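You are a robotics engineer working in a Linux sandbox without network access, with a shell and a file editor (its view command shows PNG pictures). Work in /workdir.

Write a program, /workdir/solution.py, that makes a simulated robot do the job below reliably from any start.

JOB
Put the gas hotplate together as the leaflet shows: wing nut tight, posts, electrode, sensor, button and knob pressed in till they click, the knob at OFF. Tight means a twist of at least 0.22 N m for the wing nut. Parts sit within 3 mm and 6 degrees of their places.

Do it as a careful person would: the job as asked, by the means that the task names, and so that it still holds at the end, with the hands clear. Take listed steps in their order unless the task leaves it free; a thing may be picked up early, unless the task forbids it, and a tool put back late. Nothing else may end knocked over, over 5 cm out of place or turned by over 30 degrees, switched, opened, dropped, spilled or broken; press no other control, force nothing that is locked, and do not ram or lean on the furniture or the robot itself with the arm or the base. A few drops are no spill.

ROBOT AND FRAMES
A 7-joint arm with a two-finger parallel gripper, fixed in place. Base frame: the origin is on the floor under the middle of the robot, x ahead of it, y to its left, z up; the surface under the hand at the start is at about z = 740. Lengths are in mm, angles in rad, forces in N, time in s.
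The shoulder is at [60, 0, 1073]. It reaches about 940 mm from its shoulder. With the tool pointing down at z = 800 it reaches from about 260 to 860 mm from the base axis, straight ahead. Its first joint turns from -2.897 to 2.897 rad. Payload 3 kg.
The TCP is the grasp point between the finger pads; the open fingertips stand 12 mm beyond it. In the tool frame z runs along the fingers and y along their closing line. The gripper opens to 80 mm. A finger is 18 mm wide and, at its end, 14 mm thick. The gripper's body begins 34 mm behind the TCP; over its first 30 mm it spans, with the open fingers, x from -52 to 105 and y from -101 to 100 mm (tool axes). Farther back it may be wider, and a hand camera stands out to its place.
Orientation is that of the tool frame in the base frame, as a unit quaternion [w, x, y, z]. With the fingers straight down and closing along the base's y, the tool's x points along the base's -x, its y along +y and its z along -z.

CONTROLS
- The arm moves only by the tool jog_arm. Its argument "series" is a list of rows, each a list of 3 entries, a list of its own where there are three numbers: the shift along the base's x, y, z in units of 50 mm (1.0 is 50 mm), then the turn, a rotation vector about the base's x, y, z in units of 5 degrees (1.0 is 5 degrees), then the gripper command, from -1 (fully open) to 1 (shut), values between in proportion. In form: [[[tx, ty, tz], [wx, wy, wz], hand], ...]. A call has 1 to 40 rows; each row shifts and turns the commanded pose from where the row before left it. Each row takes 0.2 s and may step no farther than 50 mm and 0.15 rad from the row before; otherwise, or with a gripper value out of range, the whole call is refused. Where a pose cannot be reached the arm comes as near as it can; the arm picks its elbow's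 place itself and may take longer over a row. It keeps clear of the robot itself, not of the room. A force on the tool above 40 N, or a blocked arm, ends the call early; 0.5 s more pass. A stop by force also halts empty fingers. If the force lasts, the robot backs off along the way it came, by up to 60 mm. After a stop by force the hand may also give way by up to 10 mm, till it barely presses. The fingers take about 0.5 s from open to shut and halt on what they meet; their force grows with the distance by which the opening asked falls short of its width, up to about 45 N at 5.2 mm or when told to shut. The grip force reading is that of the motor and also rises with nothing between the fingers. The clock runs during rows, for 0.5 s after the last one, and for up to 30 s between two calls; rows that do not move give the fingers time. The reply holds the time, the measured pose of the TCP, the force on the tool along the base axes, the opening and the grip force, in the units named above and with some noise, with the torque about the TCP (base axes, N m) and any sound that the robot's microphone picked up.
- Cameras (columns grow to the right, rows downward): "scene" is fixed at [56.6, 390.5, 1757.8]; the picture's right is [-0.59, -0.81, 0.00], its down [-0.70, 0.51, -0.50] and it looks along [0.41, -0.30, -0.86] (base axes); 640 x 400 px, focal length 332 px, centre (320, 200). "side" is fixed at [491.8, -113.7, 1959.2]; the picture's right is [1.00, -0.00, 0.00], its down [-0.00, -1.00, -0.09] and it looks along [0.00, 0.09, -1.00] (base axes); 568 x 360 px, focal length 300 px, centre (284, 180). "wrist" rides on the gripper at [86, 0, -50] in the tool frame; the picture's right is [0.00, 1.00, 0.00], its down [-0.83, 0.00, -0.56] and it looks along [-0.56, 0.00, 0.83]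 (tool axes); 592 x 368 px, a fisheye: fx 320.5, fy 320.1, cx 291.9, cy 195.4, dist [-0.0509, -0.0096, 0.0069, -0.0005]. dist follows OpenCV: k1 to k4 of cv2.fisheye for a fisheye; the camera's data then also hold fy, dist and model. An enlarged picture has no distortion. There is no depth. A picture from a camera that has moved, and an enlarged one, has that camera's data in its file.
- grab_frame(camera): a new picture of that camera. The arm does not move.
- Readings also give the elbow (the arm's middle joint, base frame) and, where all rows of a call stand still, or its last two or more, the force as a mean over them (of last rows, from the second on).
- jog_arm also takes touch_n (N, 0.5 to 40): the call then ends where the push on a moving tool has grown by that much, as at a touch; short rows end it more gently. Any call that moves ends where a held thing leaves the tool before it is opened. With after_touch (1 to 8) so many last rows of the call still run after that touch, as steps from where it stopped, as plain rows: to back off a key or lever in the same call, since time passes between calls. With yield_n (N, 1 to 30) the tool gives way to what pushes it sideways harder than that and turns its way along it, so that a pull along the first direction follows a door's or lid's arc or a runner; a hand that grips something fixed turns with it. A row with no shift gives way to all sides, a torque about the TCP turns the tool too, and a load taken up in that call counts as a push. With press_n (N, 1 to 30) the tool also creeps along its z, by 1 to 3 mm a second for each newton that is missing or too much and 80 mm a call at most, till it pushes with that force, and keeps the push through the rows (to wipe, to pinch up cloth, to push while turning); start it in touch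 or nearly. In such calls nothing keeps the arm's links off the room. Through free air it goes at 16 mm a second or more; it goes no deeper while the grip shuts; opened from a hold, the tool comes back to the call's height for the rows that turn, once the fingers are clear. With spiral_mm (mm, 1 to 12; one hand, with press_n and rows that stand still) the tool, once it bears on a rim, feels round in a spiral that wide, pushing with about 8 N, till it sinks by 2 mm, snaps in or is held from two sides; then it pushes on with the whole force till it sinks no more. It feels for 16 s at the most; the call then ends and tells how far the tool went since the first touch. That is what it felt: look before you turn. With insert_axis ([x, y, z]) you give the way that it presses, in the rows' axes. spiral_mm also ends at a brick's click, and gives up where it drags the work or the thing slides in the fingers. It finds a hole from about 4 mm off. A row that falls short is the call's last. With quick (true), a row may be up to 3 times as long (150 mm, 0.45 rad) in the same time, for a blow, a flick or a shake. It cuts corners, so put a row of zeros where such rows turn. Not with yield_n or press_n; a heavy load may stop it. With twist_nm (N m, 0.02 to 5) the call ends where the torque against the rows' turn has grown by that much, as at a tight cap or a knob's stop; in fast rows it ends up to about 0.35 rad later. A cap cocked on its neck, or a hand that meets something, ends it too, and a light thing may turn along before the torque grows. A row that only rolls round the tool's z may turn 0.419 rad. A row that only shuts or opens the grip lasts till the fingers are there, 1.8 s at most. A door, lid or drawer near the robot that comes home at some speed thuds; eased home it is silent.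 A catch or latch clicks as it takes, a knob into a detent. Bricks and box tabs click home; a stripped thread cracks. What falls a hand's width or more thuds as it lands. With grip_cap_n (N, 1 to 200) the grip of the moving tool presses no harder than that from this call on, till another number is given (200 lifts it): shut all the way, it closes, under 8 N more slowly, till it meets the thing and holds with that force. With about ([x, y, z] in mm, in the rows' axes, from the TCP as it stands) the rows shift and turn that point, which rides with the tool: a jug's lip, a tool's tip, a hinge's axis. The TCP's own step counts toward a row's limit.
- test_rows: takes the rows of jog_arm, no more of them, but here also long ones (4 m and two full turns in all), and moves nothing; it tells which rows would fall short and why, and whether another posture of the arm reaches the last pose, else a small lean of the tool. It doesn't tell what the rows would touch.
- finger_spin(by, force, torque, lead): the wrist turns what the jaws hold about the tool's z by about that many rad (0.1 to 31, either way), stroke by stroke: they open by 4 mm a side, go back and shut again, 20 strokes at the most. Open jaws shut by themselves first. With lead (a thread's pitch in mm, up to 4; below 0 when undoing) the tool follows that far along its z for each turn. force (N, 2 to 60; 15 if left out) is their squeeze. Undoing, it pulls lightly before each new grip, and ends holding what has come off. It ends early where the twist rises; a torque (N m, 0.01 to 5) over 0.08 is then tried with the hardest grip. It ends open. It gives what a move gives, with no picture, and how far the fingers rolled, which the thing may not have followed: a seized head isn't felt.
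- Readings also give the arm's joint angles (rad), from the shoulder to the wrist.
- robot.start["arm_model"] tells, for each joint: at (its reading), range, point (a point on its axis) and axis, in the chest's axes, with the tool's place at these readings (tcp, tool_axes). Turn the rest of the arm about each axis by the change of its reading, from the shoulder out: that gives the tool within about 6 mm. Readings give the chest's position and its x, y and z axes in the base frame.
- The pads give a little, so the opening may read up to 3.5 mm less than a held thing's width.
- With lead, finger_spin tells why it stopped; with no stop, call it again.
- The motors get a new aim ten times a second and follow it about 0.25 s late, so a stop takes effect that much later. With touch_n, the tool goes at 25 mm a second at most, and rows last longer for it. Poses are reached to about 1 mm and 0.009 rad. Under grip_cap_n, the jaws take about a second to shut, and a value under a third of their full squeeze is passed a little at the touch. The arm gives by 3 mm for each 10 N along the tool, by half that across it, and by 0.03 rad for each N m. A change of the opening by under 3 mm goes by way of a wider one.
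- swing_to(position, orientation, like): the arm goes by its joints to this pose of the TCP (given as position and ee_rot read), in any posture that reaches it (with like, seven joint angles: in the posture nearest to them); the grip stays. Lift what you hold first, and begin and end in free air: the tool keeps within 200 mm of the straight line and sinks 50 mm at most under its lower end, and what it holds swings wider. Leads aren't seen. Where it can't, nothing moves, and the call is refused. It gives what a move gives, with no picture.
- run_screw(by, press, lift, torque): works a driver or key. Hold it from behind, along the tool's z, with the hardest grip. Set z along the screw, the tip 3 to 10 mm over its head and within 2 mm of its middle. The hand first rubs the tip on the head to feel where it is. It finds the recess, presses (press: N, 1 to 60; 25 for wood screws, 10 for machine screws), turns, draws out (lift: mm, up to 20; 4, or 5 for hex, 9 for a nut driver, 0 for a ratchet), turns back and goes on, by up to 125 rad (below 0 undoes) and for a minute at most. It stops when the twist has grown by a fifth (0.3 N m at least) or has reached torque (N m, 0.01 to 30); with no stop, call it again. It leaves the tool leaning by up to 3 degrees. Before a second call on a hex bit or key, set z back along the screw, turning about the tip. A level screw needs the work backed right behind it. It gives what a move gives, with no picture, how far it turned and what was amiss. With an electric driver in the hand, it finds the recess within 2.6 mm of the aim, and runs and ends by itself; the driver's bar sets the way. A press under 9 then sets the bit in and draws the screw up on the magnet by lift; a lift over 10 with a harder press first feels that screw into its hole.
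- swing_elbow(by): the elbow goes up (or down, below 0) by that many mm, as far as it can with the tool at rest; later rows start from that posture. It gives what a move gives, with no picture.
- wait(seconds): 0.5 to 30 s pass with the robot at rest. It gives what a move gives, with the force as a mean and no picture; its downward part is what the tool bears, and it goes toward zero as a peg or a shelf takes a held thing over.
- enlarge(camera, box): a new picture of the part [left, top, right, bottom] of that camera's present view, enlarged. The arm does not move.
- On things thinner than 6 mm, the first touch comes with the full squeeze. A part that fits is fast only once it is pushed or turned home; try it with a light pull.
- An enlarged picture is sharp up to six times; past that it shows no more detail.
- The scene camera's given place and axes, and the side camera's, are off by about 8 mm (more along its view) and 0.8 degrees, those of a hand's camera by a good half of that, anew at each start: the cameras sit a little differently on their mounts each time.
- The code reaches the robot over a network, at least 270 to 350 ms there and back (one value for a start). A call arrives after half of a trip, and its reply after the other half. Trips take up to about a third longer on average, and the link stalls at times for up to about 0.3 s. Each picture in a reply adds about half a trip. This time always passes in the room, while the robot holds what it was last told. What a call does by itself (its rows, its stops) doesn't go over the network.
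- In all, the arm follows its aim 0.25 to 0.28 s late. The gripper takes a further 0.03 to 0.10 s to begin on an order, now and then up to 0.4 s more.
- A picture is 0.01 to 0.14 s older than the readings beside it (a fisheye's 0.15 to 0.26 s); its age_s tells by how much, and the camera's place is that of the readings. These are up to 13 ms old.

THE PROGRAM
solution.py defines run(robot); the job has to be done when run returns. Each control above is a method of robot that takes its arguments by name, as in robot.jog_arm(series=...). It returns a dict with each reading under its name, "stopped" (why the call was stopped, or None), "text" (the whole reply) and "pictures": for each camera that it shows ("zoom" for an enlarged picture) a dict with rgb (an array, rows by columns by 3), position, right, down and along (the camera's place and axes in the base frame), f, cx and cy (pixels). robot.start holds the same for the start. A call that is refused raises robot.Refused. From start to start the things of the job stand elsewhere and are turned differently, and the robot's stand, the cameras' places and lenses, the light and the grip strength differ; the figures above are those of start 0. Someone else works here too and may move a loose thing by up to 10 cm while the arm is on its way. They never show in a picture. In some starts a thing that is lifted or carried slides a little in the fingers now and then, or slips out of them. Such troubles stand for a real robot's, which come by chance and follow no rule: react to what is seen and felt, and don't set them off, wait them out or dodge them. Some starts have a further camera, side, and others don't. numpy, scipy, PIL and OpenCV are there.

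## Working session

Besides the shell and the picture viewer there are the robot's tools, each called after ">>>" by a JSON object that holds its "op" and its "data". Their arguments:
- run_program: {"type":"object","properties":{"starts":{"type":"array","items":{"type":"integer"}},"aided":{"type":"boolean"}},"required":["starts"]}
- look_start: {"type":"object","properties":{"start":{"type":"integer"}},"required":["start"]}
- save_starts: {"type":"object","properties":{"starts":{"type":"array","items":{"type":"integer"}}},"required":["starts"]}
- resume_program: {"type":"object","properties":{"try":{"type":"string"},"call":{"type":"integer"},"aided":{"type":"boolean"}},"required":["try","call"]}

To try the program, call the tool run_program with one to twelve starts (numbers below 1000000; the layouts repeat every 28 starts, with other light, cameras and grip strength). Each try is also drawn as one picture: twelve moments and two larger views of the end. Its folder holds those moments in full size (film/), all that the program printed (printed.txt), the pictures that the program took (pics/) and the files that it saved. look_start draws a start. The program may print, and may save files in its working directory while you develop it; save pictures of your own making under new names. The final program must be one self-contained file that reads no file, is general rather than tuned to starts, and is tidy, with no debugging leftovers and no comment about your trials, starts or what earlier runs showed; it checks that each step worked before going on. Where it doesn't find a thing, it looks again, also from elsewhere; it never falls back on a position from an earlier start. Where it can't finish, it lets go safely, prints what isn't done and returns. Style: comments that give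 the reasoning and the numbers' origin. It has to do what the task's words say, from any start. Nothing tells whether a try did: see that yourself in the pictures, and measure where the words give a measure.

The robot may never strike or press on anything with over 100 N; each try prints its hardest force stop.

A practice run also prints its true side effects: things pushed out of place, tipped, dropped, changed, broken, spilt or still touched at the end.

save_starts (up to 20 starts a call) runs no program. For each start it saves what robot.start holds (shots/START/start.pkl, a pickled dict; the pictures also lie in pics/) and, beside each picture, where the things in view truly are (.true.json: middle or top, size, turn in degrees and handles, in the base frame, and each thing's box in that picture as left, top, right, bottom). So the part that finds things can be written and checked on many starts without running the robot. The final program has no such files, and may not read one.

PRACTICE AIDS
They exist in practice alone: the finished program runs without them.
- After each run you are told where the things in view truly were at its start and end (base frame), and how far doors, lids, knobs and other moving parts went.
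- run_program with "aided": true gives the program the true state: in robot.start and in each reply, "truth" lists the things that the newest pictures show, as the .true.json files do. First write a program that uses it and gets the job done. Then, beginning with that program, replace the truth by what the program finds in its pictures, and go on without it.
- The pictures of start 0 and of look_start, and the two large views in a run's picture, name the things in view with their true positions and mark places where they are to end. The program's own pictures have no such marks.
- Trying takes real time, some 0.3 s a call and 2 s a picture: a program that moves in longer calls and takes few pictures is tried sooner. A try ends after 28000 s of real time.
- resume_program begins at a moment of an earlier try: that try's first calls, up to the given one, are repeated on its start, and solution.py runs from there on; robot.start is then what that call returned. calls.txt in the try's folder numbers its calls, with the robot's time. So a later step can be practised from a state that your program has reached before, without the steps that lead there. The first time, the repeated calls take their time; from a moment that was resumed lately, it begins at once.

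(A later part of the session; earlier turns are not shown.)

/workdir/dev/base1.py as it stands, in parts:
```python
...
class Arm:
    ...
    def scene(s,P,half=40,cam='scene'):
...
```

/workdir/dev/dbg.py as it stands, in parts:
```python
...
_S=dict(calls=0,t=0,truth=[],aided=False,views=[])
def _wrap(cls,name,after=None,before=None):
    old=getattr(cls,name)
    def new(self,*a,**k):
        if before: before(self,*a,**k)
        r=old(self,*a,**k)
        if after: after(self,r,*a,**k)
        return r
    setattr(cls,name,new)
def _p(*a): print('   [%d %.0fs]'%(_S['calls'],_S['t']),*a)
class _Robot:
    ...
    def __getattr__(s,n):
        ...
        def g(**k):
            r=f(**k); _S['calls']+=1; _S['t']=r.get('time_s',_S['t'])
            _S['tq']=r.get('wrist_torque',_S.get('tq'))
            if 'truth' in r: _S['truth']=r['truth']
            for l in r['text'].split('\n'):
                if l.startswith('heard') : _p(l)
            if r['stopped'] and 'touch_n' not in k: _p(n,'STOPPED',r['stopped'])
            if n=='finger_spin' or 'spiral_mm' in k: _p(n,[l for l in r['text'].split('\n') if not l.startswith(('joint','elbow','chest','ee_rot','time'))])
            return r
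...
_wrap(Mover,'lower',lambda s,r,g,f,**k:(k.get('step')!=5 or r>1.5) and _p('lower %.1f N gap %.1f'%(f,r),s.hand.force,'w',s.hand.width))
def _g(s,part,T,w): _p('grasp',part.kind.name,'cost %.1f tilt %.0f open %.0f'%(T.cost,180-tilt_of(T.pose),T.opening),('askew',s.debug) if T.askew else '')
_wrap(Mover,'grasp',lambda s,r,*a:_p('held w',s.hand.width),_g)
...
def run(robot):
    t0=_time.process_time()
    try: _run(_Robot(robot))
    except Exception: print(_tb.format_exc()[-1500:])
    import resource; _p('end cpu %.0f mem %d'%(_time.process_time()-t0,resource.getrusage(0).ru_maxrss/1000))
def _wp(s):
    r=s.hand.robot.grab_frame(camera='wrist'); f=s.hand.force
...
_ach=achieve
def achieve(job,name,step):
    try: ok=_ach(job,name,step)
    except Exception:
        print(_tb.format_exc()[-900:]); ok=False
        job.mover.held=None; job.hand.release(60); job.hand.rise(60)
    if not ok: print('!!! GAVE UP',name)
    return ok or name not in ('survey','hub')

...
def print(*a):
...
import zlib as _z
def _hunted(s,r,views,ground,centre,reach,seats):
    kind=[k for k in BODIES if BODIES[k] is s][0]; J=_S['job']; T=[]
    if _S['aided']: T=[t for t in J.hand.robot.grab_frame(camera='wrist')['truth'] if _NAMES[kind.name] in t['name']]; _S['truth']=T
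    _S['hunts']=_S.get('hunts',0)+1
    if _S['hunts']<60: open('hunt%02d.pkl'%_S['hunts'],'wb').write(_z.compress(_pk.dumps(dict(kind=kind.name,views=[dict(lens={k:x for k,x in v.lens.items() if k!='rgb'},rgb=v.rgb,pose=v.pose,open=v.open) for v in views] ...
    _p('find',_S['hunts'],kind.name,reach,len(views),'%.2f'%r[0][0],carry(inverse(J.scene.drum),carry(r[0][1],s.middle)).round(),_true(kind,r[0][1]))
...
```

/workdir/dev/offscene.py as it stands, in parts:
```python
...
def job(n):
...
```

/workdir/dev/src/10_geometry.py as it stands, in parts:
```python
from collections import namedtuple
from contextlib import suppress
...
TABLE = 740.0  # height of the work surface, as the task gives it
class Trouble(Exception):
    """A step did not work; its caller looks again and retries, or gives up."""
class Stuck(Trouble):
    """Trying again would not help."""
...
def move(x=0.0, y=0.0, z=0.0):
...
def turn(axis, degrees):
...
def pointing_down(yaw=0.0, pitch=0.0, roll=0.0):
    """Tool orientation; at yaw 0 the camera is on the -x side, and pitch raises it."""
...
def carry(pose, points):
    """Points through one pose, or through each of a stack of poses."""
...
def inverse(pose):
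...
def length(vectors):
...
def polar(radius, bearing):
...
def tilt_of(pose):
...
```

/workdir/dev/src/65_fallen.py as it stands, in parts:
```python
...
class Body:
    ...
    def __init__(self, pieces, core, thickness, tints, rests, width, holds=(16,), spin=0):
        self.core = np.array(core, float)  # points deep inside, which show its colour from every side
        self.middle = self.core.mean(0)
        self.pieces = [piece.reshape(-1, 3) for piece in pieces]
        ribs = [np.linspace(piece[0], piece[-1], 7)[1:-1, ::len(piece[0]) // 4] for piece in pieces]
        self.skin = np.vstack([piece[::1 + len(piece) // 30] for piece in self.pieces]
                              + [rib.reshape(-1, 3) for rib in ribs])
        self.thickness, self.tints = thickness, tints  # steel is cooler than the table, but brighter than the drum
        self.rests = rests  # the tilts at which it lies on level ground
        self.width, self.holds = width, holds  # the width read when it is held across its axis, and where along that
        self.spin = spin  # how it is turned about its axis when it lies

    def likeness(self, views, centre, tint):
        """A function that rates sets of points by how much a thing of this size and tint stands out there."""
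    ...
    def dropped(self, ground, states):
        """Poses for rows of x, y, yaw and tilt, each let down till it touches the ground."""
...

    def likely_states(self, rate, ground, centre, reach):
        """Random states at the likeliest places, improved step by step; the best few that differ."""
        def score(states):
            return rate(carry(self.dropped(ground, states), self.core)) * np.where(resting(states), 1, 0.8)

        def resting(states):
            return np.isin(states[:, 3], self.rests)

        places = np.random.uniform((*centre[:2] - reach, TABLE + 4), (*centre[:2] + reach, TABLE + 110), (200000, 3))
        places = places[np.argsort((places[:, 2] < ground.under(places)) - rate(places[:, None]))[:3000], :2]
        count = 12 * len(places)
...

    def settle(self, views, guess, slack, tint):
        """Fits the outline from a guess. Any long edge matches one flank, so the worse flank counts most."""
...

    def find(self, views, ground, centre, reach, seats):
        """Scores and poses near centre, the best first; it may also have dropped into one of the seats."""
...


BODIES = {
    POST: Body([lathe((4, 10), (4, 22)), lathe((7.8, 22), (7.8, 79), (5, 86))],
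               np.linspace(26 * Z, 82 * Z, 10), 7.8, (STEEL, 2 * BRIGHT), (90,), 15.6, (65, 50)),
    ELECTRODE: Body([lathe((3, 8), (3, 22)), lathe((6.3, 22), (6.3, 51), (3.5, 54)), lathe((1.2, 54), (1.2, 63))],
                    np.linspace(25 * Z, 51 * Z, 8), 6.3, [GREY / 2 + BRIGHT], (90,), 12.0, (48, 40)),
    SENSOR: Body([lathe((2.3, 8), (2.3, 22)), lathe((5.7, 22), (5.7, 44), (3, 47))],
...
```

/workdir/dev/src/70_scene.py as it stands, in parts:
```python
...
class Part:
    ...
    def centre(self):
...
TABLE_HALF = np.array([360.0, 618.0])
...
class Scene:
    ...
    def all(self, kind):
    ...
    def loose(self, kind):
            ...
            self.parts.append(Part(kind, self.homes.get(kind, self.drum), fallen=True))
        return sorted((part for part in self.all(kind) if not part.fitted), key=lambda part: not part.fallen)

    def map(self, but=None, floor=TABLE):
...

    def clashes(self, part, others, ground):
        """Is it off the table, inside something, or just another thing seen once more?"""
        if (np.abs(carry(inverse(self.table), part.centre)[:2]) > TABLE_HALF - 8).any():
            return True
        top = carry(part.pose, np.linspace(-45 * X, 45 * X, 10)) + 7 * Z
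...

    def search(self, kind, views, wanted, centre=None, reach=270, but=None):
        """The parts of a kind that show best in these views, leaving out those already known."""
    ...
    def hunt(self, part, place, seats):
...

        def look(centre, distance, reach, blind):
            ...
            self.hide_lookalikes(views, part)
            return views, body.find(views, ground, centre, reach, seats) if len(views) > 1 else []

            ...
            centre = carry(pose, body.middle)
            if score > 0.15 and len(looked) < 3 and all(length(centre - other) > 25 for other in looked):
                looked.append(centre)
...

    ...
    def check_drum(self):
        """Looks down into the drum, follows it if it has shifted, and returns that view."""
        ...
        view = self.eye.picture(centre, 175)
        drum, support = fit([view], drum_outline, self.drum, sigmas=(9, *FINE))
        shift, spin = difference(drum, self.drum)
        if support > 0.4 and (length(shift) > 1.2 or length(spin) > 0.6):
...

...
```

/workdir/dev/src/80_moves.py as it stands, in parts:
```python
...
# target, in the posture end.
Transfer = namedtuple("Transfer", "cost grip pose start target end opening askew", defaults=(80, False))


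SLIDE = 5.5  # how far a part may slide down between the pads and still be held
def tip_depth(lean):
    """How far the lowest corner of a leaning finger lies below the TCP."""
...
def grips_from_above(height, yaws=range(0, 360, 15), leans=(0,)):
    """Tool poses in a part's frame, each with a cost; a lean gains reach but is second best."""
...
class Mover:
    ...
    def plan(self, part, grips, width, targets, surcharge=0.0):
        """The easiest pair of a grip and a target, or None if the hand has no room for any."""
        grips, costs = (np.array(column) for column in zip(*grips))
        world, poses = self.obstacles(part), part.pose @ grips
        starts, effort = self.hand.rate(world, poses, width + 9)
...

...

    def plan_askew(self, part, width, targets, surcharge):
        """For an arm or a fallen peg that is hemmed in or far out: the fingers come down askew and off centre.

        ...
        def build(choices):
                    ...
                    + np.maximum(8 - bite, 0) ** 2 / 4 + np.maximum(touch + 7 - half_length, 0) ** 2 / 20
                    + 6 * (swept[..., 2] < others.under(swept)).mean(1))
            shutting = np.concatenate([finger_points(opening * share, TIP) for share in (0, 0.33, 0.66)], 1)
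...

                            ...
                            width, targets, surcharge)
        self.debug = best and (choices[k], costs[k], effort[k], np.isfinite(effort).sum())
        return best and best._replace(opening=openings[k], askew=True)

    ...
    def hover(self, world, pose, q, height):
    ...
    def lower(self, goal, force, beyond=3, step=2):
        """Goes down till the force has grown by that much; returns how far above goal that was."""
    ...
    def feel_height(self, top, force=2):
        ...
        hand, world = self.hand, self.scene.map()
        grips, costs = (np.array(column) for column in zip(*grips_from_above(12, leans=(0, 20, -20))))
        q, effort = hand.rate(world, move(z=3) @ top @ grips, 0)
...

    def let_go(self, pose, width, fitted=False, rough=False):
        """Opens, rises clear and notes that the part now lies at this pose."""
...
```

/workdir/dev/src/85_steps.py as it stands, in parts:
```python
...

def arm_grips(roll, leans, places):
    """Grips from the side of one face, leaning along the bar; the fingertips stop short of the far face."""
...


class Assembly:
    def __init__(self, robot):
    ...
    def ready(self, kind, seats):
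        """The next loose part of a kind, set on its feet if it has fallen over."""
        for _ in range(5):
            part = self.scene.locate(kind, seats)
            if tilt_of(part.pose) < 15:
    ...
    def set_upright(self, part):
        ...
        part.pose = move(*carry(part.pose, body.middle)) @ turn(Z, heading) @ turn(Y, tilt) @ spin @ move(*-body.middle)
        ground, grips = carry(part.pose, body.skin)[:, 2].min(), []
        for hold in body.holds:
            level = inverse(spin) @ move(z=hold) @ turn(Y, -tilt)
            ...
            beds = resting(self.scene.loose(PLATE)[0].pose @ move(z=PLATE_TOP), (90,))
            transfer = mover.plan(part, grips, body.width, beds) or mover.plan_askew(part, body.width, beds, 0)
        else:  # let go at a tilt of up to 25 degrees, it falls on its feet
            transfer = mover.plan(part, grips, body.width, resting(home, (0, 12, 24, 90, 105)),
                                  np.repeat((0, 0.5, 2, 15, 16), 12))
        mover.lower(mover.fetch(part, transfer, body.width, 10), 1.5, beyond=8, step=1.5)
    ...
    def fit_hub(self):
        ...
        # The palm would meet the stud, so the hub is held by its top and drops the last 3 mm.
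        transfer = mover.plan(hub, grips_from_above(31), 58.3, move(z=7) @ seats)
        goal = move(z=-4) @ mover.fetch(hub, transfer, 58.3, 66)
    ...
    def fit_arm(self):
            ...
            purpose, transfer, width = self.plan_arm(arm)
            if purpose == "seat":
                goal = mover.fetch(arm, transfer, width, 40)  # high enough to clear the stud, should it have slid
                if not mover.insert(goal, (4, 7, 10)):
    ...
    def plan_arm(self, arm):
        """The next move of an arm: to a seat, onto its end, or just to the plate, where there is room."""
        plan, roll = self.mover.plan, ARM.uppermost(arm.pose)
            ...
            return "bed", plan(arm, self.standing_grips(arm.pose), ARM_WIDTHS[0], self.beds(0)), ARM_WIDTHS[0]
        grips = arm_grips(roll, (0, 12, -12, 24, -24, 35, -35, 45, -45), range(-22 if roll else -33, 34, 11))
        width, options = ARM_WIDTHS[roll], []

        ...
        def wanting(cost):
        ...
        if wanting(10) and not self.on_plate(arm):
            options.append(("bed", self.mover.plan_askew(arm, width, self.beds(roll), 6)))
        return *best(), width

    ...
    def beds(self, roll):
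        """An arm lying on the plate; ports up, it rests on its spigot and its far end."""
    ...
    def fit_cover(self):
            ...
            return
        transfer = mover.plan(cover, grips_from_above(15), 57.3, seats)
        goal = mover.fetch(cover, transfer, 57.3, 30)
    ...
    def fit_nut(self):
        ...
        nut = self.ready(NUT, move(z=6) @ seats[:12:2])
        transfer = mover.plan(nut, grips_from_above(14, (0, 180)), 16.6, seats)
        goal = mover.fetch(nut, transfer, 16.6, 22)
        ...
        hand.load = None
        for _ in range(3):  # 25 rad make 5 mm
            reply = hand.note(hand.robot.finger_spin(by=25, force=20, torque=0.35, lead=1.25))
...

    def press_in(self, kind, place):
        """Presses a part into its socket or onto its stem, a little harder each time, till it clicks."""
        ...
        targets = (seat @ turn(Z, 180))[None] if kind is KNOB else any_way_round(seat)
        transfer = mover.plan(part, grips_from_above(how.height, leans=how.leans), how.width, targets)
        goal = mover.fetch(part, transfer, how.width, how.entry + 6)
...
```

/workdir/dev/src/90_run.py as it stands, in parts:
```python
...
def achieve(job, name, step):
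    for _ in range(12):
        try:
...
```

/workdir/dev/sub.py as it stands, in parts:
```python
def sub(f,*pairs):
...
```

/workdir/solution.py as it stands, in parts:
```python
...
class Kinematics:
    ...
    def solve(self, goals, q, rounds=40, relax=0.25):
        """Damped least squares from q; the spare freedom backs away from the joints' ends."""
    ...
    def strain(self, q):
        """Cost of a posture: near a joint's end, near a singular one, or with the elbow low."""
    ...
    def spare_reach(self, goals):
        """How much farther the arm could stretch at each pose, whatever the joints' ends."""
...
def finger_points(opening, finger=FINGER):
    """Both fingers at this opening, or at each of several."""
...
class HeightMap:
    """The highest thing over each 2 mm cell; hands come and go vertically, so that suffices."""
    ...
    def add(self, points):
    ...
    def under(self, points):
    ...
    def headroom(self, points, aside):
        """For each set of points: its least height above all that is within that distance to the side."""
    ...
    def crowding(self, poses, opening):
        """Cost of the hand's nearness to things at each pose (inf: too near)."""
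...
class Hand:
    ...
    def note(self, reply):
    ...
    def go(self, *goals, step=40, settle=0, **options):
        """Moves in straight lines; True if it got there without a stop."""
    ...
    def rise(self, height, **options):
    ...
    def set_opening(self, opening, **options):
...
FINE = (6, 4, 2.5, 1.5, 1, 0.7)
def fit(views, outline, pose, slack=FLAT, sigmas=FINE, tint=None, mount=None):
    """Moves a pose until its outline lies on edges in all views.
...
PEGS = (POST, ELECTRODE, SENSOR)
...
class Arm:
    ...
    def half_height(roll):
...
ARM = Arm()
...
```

View /tmp/a.png

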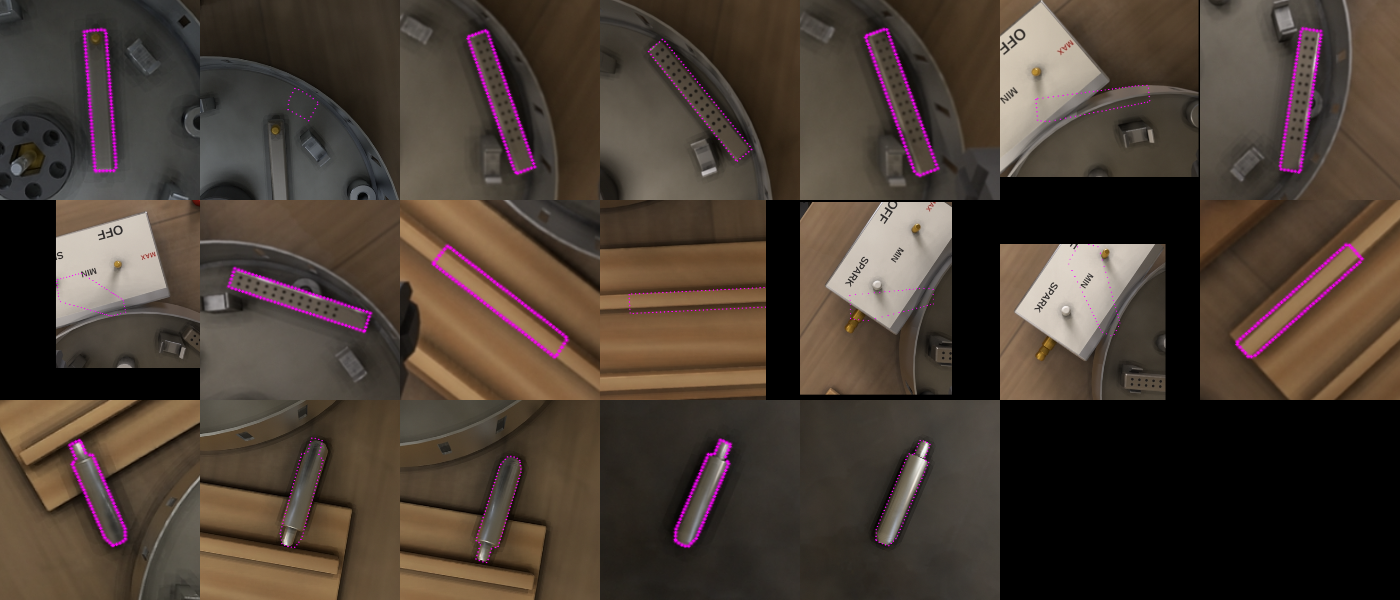

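```bash
cd /workdir; cat > /tmp/p4.py <<'EOF'
exec(open('/workdir/dev/sub.py').read())
sub('65_fallen.py',
('def likely_states(self, rate, ground, centre, reach):','def likely_states(self, rate, ground, places):'),
('''        places = np.random.uniform((*centre[:2] - reach, TABLE + 4), (*centre[:2] + reach, TABLE + 110), (200000, 3))
''',''),
(('    def find(self','BODIES = '),'''    def find(self, views, ground, drum, centre, reach, seats):
        """Scores and poses near centre, the best first; it may also have dropped into one of the seats."""
        places = np.random.uniform((*centre[:2] - reach, TABLE + 4), (*centre[:2] + reach, TABLE + 110), (200000, 3))
        found = []
        for tint, zone in zip(self.tints, (places, places[length(places[:, :2] - drum[:2, 3]) < 125])):
            if len(zone) < 3000:
                break
            rate = self.likeness(views, centre, tint)
            states = self.likely_states(rate, ground, zone)
            guesses = [(pose, 1.0, (6, 6, 0.5, 0.5, 0.5, 15)) if tilt in self.rests else (pose, 0.85, (6, 6, 3, 6, 6, 15))
                       for pose, tilt in zip(self.dropped(ground, states), states[:, 3])]
            guesses += [(move(z=up) @ seat, 1.15, (2, 2, 3, 3, 3, 15)) for seat in seats for up in (1, 7)
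                        if length((carry(seat, self.middle) - centre)[:2]) < reach]
            for guess, prior, slack in guesses:
                pose, support = self.settle(views, guess, slack, tint)
                found.append((prior * support * np.clip(rate(carry(pose, self.core)[None])[0] / 0.3, 0, 1), pose))
        return sorted(found, key=lambda f: -f[0])


'''),
('''        self.thickness, self.tints = thickness, tints  # steel is cooler than the table, but brighter than the drum
''','''        self.thickness = thickness
        self.tints = tints  # a second one is for the drum's floor, where steel stands out only by its brightness
'''))
sub('70_scene.py',('body.find(views, ground, centre','body.find(views, ground, self.drum, centre'),
('key=lambda part: not part.fallen)','\n                      key=lambda part: (not part.fallen, not part.rough))'),
('if not part.fitted), \n','if not part.fitted),\n'),
('''        if (np.abs(carry(inverse(self.table), part.centre)[:2]) > TABLE_HALF - 8).any():
''','''        if not self.on_table(part.centre, 8):
'''),
('''    def clashes(self''','''    def on_table(self, points, margin):
        return (np.abs(carry(inverse(self.table), points)[..., :2]) < TABLE_HALF - margin).all(-1)

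    def clashes(self'''),
('if score > 0.15 and len(looked) < 3 and all(length(centre - other) > 25 for other in looked):','''fresh = all(length(centre - other) > 25 for other in looked)
            if score > 0.2 and len(looked) < 3 and fresh and self.on_table(centre, 0):'''),
('''        drum, support = fit([view], drum_outline, self.drum, sigmas=(9, *FINE))
''','''        drum, support = max((fit([view], drum_outline, self.drum @ turn(Z, yaw), sigmas=(14, 9, *FINE))
                             for yaw in (0, -6, 6, -12, 12)), key=lambda f: f[1])
'''))
sub('80_moves.py',
('''defaults=(80, False))

''','''defaults=(80, False))
Drag = namedtuple("Drag", "cost pose start shift")
'''),
('+ 6 * (swept[..., 2]','+ 100 * (swept[..., 2]'),
('''    def plan_askew(''','''    def arrange(self, part, grips, width, targets, surcharge=0.0):
        """The plan for a part; one that is hemmed in is drawn clear instead, and has to be measured again."""
        transfer = self.plan(part, grips, width, targets, surcharge)
        if transfer is None and not (part.kind in PEGS and tilt_of(part.pose) < 45):
            self.drag(part, self.plan_drag(part, grips, width, targets, surcharge))
            raise Trouble(f"the {part.kind.name} was hemmed in, and has been drawn clear")
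        return transfer

    def free_shifts(self, part, world):
        """Straight ways along which a part can slide without climbing anything or falling far."""
        shifts = np.array([(*polar(distance, bearing), 0) for distance in (12, 24, 38, 54, 72, 92)
                           for bearing in range(0, 360, 15)])
        solid = carry(part.pose, part.kind.solid[::len(part.kind.solid) // 200])
        ways = solid + np.linspace(0, 1, 16)[:, None, None, None] * shifts[:, None]
        buried = (ways[..., 2] < world.under(ways) - 3).mean(-1)
        middles = ways.mean(2)
        fall = world.under(middles[0]) - world.under(middles).min(0)
        return shifts[(buried.max(0) < buried[0] + 0.006) & (fall < 10) & self.scene.on_table(middles[-1], 20)]

    def fingertip_poses(self, part):
        """Poses of the shut fingertips on top of a part, each with a cost: flat on it, or with one edge."""
        body, alone = BODIES[part.kind], HeightMap()
        alone.add(carry(part.pose, part.kind.solid))
        spots = [body.middle] + [spot for spot in body.core[::2] if 8 < length(spot - body.middle) < 25]
        touches = [(0, x, y) for x, y in ((0, 0), (7, 0), (-7, 0), (0, 10), (0, -10))]
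        touches += [(lean, -9 * np.sign(lean), 0) for lean in (20, -20, 35, -35, 48)]
        poses, costs = map(np.array, zip(*(
            (move(*carry(part.pose, spot)) @ pointing_down(yaw, lean) @ move(-x, -y, -12),
             abs(lean) / 20 + 0.5 * bool(x or y) + length(spot - body.middle) / 15)
            for spot in spots for lean, x, y in touches for yaw in range(0, 360, 15))))
        poses[:, 2, 3] -= alone.headroom(carry(poses, finger_points(0)), 2)
        return poses, costs

    def plan_drag(self, part, grips, width, targets, surcharge=0.0):
        """The best way to draw a part to where one of the grips has room, or None."""
        hand, world, pose = self.hand, self.scene.map(but=part), part.pose
        holds, tolls = map(np.array, zip(*grips))

        def promise(shift):
            poses = move(*shift) @ pose @ holds
            stretch = np.maximum(40 - hand.kin.spare_reach(poses), 0) ** 2 / 100
            return (tolls + stretch + world.crowding(poses, width + 9)).min() + length(shift) / 40

        tips, costs = self.fingertip_poses(part)
        starts, effort = hand.rate(world, tips, 0)
        order = np.argsort(costs + effort)[:min(150, np.isfinite(effort).sum())]
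        tips, starts, costs = tips[order], starts[order], (costs + effort)[order]
        shifts, drags = self.free_shifts(part, world) if len(order) else [], []
        for hope, shift in sorted(((promise(shift), shift) for shift in shifts), key=lambda s: s[0])[:40]:
            if len(drags) == 4 or np.isinf(hope):
                break
            ends, solved = hand.kin.solve(move(*shift) @ tips, starts, 15, 0)
            total = costs + np.max([world.crowding(move(*share * shift) @ tips, 0) for share in (0.3, 0.6, 1)], 0)
            total[~solved | np.isinf(hand.kin.strain(ends))] = np.inf
            if np.isfinite(total.min()):
                part.pose, k = move(*shift) @ pose, total.argmin()
                transfer, part.pose = self.plan(part, grips, width, targets, surcharge), pose
                if transfer:
                    drags.append(Drag(transfer.cost + total[k] / 2 + length(shift) / 40, tips[k], starts[k], shift))
        return min(drags, key=lambda drag: drag.cost, default=None)

    def drag(self, part, drag):
        """The pads grip far better than the table does, so 3 N on a part's top take it along."""
        if drag is None:
            raise Trouble(f"the hand has no room to take the {part.kind.name}")
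        hand = self.hand
        hand.set_opening(0)
        self.hover(self.scene.map(), drag.pose, drag.start, 20)
        if abs(self.lower(drag.pose, 2, beyond=7, step=1.5)) < 6:
            hand.go(move(*drag.shift) @ hand.aim, step=4, press_n=3)
            part.pose = move(*drag.shift) @ part.pose
        hand.rise(50, step=8)

    def plan_askew('''),
('"""For an arm or a fallen peg that is hemmed in or far out: the fingers','"""For an arm or a fallen peg that cannot be drawn clear either: the fingers'),
('''        grips, costs = (np.array(column) for column in zip(*grips))
''','''        grips, costs = map(np.array, zip(*grips))
'''),
('grips, costs = (np.array(column) for column in zip(*grips_from_above(12, leans=(0, 20, -20))))','grips, costs = map(np.array, zip(*grips_from_above(12, leans=(0, 20, -20))))'),
)
sub('85_steps.py',
(('def arm_grips(','class Assembly'),'''def arm_grips(roll, leans, places, tips=(0,)):
    """Grips from the side of one face, leaning along the bar; the fingertips stop short of the far face.

    Tipping the hand sideways lifts one end of its body over the drum's rim.
    """
    return [(turn(X, roll + tip) @ move(place, 0, tip_depth(lean) - ARM.half_height(roll) + short + abs(tip) / 3)
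             @ pointing_down(yaw, lean), abs(lean) / 30 + abs(place) / 40 + (short - 2) / 2 + abs(tip) / 4)
            for short in (2, 5) for place in places for yaw in (0, 180) for lean in leans for tip in tips]


'''),
('''        ground, grips = carry(part.pose, body.skin)[:, 2].min(), []
''','''        skin = carry(part.pose, body.skin)
        ground, grips = max(skin[:, 2].min(), np.median(self.scene.map(but=part).under(skin))), []
'''),
('''            transfer = mover.plan(part, grips, body.width, beds) or mover.plan_askew(part, body.width, beds, 0)
''','''            transfer = (mover.plan(part, grips, body.width, beds) or mover.plan_askew(part, body.width, beds, 0)
                        or mover.arrange(part, grips, body.width, beds))
'''),
('''            transfer = mover.plan(part, grips, body.width, resting(home, (0, 12, 24, 90, 105)),
                                  np.repeat''','''            transfer = mover.arrange(part, grips, body.width, resting(home, (0, 12, 24, 90, 105)),
                                     np.repeat'''),
('mover.plan(hub,','mover.arrange(hub,'),('mover.plan(cover,','mover.arrange(cover,'),('mover.plan(nut,','mover.arrange(nut,'),
('mover.plan(part, grips_from_above(how','mover.arrange(part, grips_from_above(how'),
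('        for _ in range(5):\n            if purpose != "stand":','        for _ in range(7):\n            if purpose != "stand":'),
('''            if purpose == "seat":
''','''            if purpose == "drag":
                mover.drag(arm, transfer)
                continue
            if purpose == "seat":
'''),
('"""The next move of an arm: to a seat, onto its end, or just to the plate, where there is room."""','"""The next move of an arm: to a seat, onto its end, or just to where there is room."""'),
('''range(-22 if roll else -33, 34, 11))
''','''range(-22 if roll else -33, 34, 11),
                          (0, 5, -5, 10, -10) if arm.rough else (0,))
'''),
('''            options.append(("bed", self.mover.plan_askew(arm, width, self.beds(roll), 6)))
''','''            options.append(("drag", self.mover.plan_drag(arm, grips, width, self.beds(roll), 5)))
        if wanting(30):
            options.append(("bed", self.mover.plan_askew(arm, width, self.beds(roll), 6)))
'''),
(('        for _ in range(3):  # 25 rad','    def press_in'),'''        for _ in range(7):  # a call makes about 3 mm
            stopped = hand.note(hand.robot.finger_spin(by=25, force=20, torque=0.35, lead=1.25))["stopped"]
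            hand.aim, hand.opening = hand.pose, hand.width
            travel = gap - (hand.pose[2, 3] - goal[2, 3])
            self.dbg_nut = travel
            # The strokes slip at about 0.3 N m, and say so; otherwise the twist has reached the 0.35 asked for.
            slipped = re.search(r"about ([\\d.]+) N m", stopped or "")
            if stopped and travel > 6.5 and (float(slipped[1]) > 0.24 if slipped else "torque" in stopped):
                return mover.let_go(transfer.target, 30, fitted=True)
            if travel > 14 and not stopped:
                raise Trouble("the wing nut does not take the thread")
        mover.let_go(transfer.target, 30, fitted=True)
        raise Stuck("the wing nut does not come tight on the cover")

'''))
sub('10_geometry.py',('from collections','import re\nfrom collections'))
sub('90_run.py',('''            step()
''','''            if attempt and job.scene.homes:  # whatever went wrong may have shifted the drum
                job.scene.check_drum()
            step()
'''),('for _ in range(12)','for attempt in range(12)'))
s=open('/workdir/dev/dbg.py').read()
s=s.replace("def _hunted(s,r,views,ground,centre","def _hunted(s,r,views,ground,drum,centre")
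s=s.replace("r=f(**k); _S['calls']+=1;","r=f(**k); _S['calls']+=1\n            if _S['calls']>_S.get('budget',900) or _time.time()-_T0>_S.get('wall',2100): raise _Over()\n           ")
s=s.replace("def _wrap(cls","_T0=_time.time()\nclass _Over(BaseException): pass\ndef _wrap(cls")
s=s.replace("    except Exception: print(_tb.format_exc()[-1500:])","    except _Over: print('!!! OVER BUDGET')\n    except Exception: print(_tb.format_exc()[-1500:])")
s=s.replace("    return ok or name not in ('survey','hub')","    return ok")
s=s.replace("def achieve(job,name,step):\n    try: ok=_ach(job,name,step)","def achieve(job,name,step):\n    _S['budget']=min(_S['calls']+_S.get('per step',320),1300)\n    try: ok=_ach(job,name,step)")
s+="_wrap(Mover,'drag',None,lambda s,p,d:d and _p('drag',p.kind.name,'cost %.1f tilt %.0f'%(d.cost,180-tilt_of(d.pose)),d.shift@s.scene.drum[:3,:3]))\n"
s=s.replace("('askew',s.debug) if T.askew else ''","'askew' if T.askew else ''")
open('/workdir/dev/dbg.py','w').write(s)
sub('80_moves.py',('''        self.debug = best and (choices[k], costs[k], effort[k], np.isfinite(effort).sum())
''',''))
EOF
python3 /tmp/p4.py; dev/build.sh dev/dbg.py; grep -n "_T0\|_Over" solution.py | cut -c1-150
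cat > /tmp/t1.py <<'EOF'
exec(open('/workdir/dev/offscene.py').read())
for n in map(int,sys.argv[1:]):
    J=job(n); S=J.scene; t=time.time(); out=[]
    for a in S.all(ARM):
        p,T,w=J.plan_arm(a); s='%s%.1f'%(p,T.cost) if T else 'NONE'
        if p=='drag':
            old=a.pose; a.pose=move(*T.shift)@old; p2,T2,_=J.plan_arm(a); s+='%s%s lean%.0f>%s%.1f'%(carry(inverse(S.drum),old[:3,3])[:2].round(),(T.shift@S.drum[:3,:3])[:2].round(),180-tilt_of(T.pose),p2,T2.cost); a.pose=old
        if T and getattr(T,'askew',0): s+='ASKEW%s'%carry(inverse(S.drum),a.pose[:3,3]).round()
        if p in('drag','bed') or not T: out.append(s)
    print(n,out,'%.0fs'%(time.time()-t))
EOF
export OMP_NUM_THREADS=1; python3 /tmp/t1.py 0 2 3 5 & python3 /tmp/t1.py 7 9 10; wait
```

```text
2175:_T0=_time.time()
2176:class _Over(BaseException): pass
2192:            if _S['calls']>_S.get('budget',900) or _time.time()-_T0>_S.get('wall',2100): raise _Over()
2228:    except _Over: print('!!! OVER BUDGET')
0 ['bed7.3'] 16s
2 ['bed5.6', 'drag14.2[ -68. -184.][-92.  -1.] lean0>seat6.8'] 17s
3 ['bed21.8ASKEW[175.  39.   6.]'] 27s
5 ['bed10.9ASKEW[ 158. -280.    6.]', 'bed8.7', 'bed6.2'] 41s
7 ['bed18.9ASKEW[ 167. -110.    7.]', 'NONE'] 27s
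9 ['drag9.7[-104. -234.][-69.  20.] lean0>stand3.1', 'bed17.7ASKEW[  80. -425.    6.]', 'drag9.0[-252.    2.][ -2. -72.] lean0>stand1.9', 'drag9.7[  57. -189.][23. -7.] lean0>seat3.2', 'bed15.9ASKEW[ 161. -279.    5.]'] 56s
10 ['drag10.2[  33. -408.][-36. -63.] lean35>stand2.6', 'drag6.3[-180. -243.][-10.  -6.] lean0>stand1.8', 'bed7.9', 'drag14.3[-102. -134.][-92.  -1.] lean20>bed10.3'] 47s
```

```bash
cd /workdir; ls dev dev/src; wc -l dev/src/*
```

```text
dev:
base0.py
base1.py
build.sh
d1.py
dbg.py
drops.py
dropx.py
e1.py
e2.py
e3.py
e4.py
e5.py
e6.py
e7.py
e8.py
ehead.py
f.sh
fault.py
g.sh
h2.py
head.py
hunt.py
hunts.py
inhand.py
last.sh
late.py
mont.py
off.py
offscene.py
pics.sh
replay.py
sc2.pkl
src
src_033
sub.py
v0.py
x1.py
xhead.py

dev/src:
10_geometry.py
20_planner.py
30_hand.py
40_vision.py
50_drum.py
60_parts.py
65_fallen.py
70_scene.py
80_moves.py
85_steps.py
90_run.py
   103 dev/src/10_geometry.py
   160 dev/src/20_planner.py
   131 dev/src/30_hand.py
   251 dev/src/40_vision.py
    59 dev/src/50_drum.py
   211 dev/src/60_parts.py
   158 dev/src/65_fallen.py
   382 dev/src/70_scene.py
   310 dev/src/80_moves.py
   369 dev/src/85_steps.py
    34 dev/src/90_run.py
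  2168 total
```

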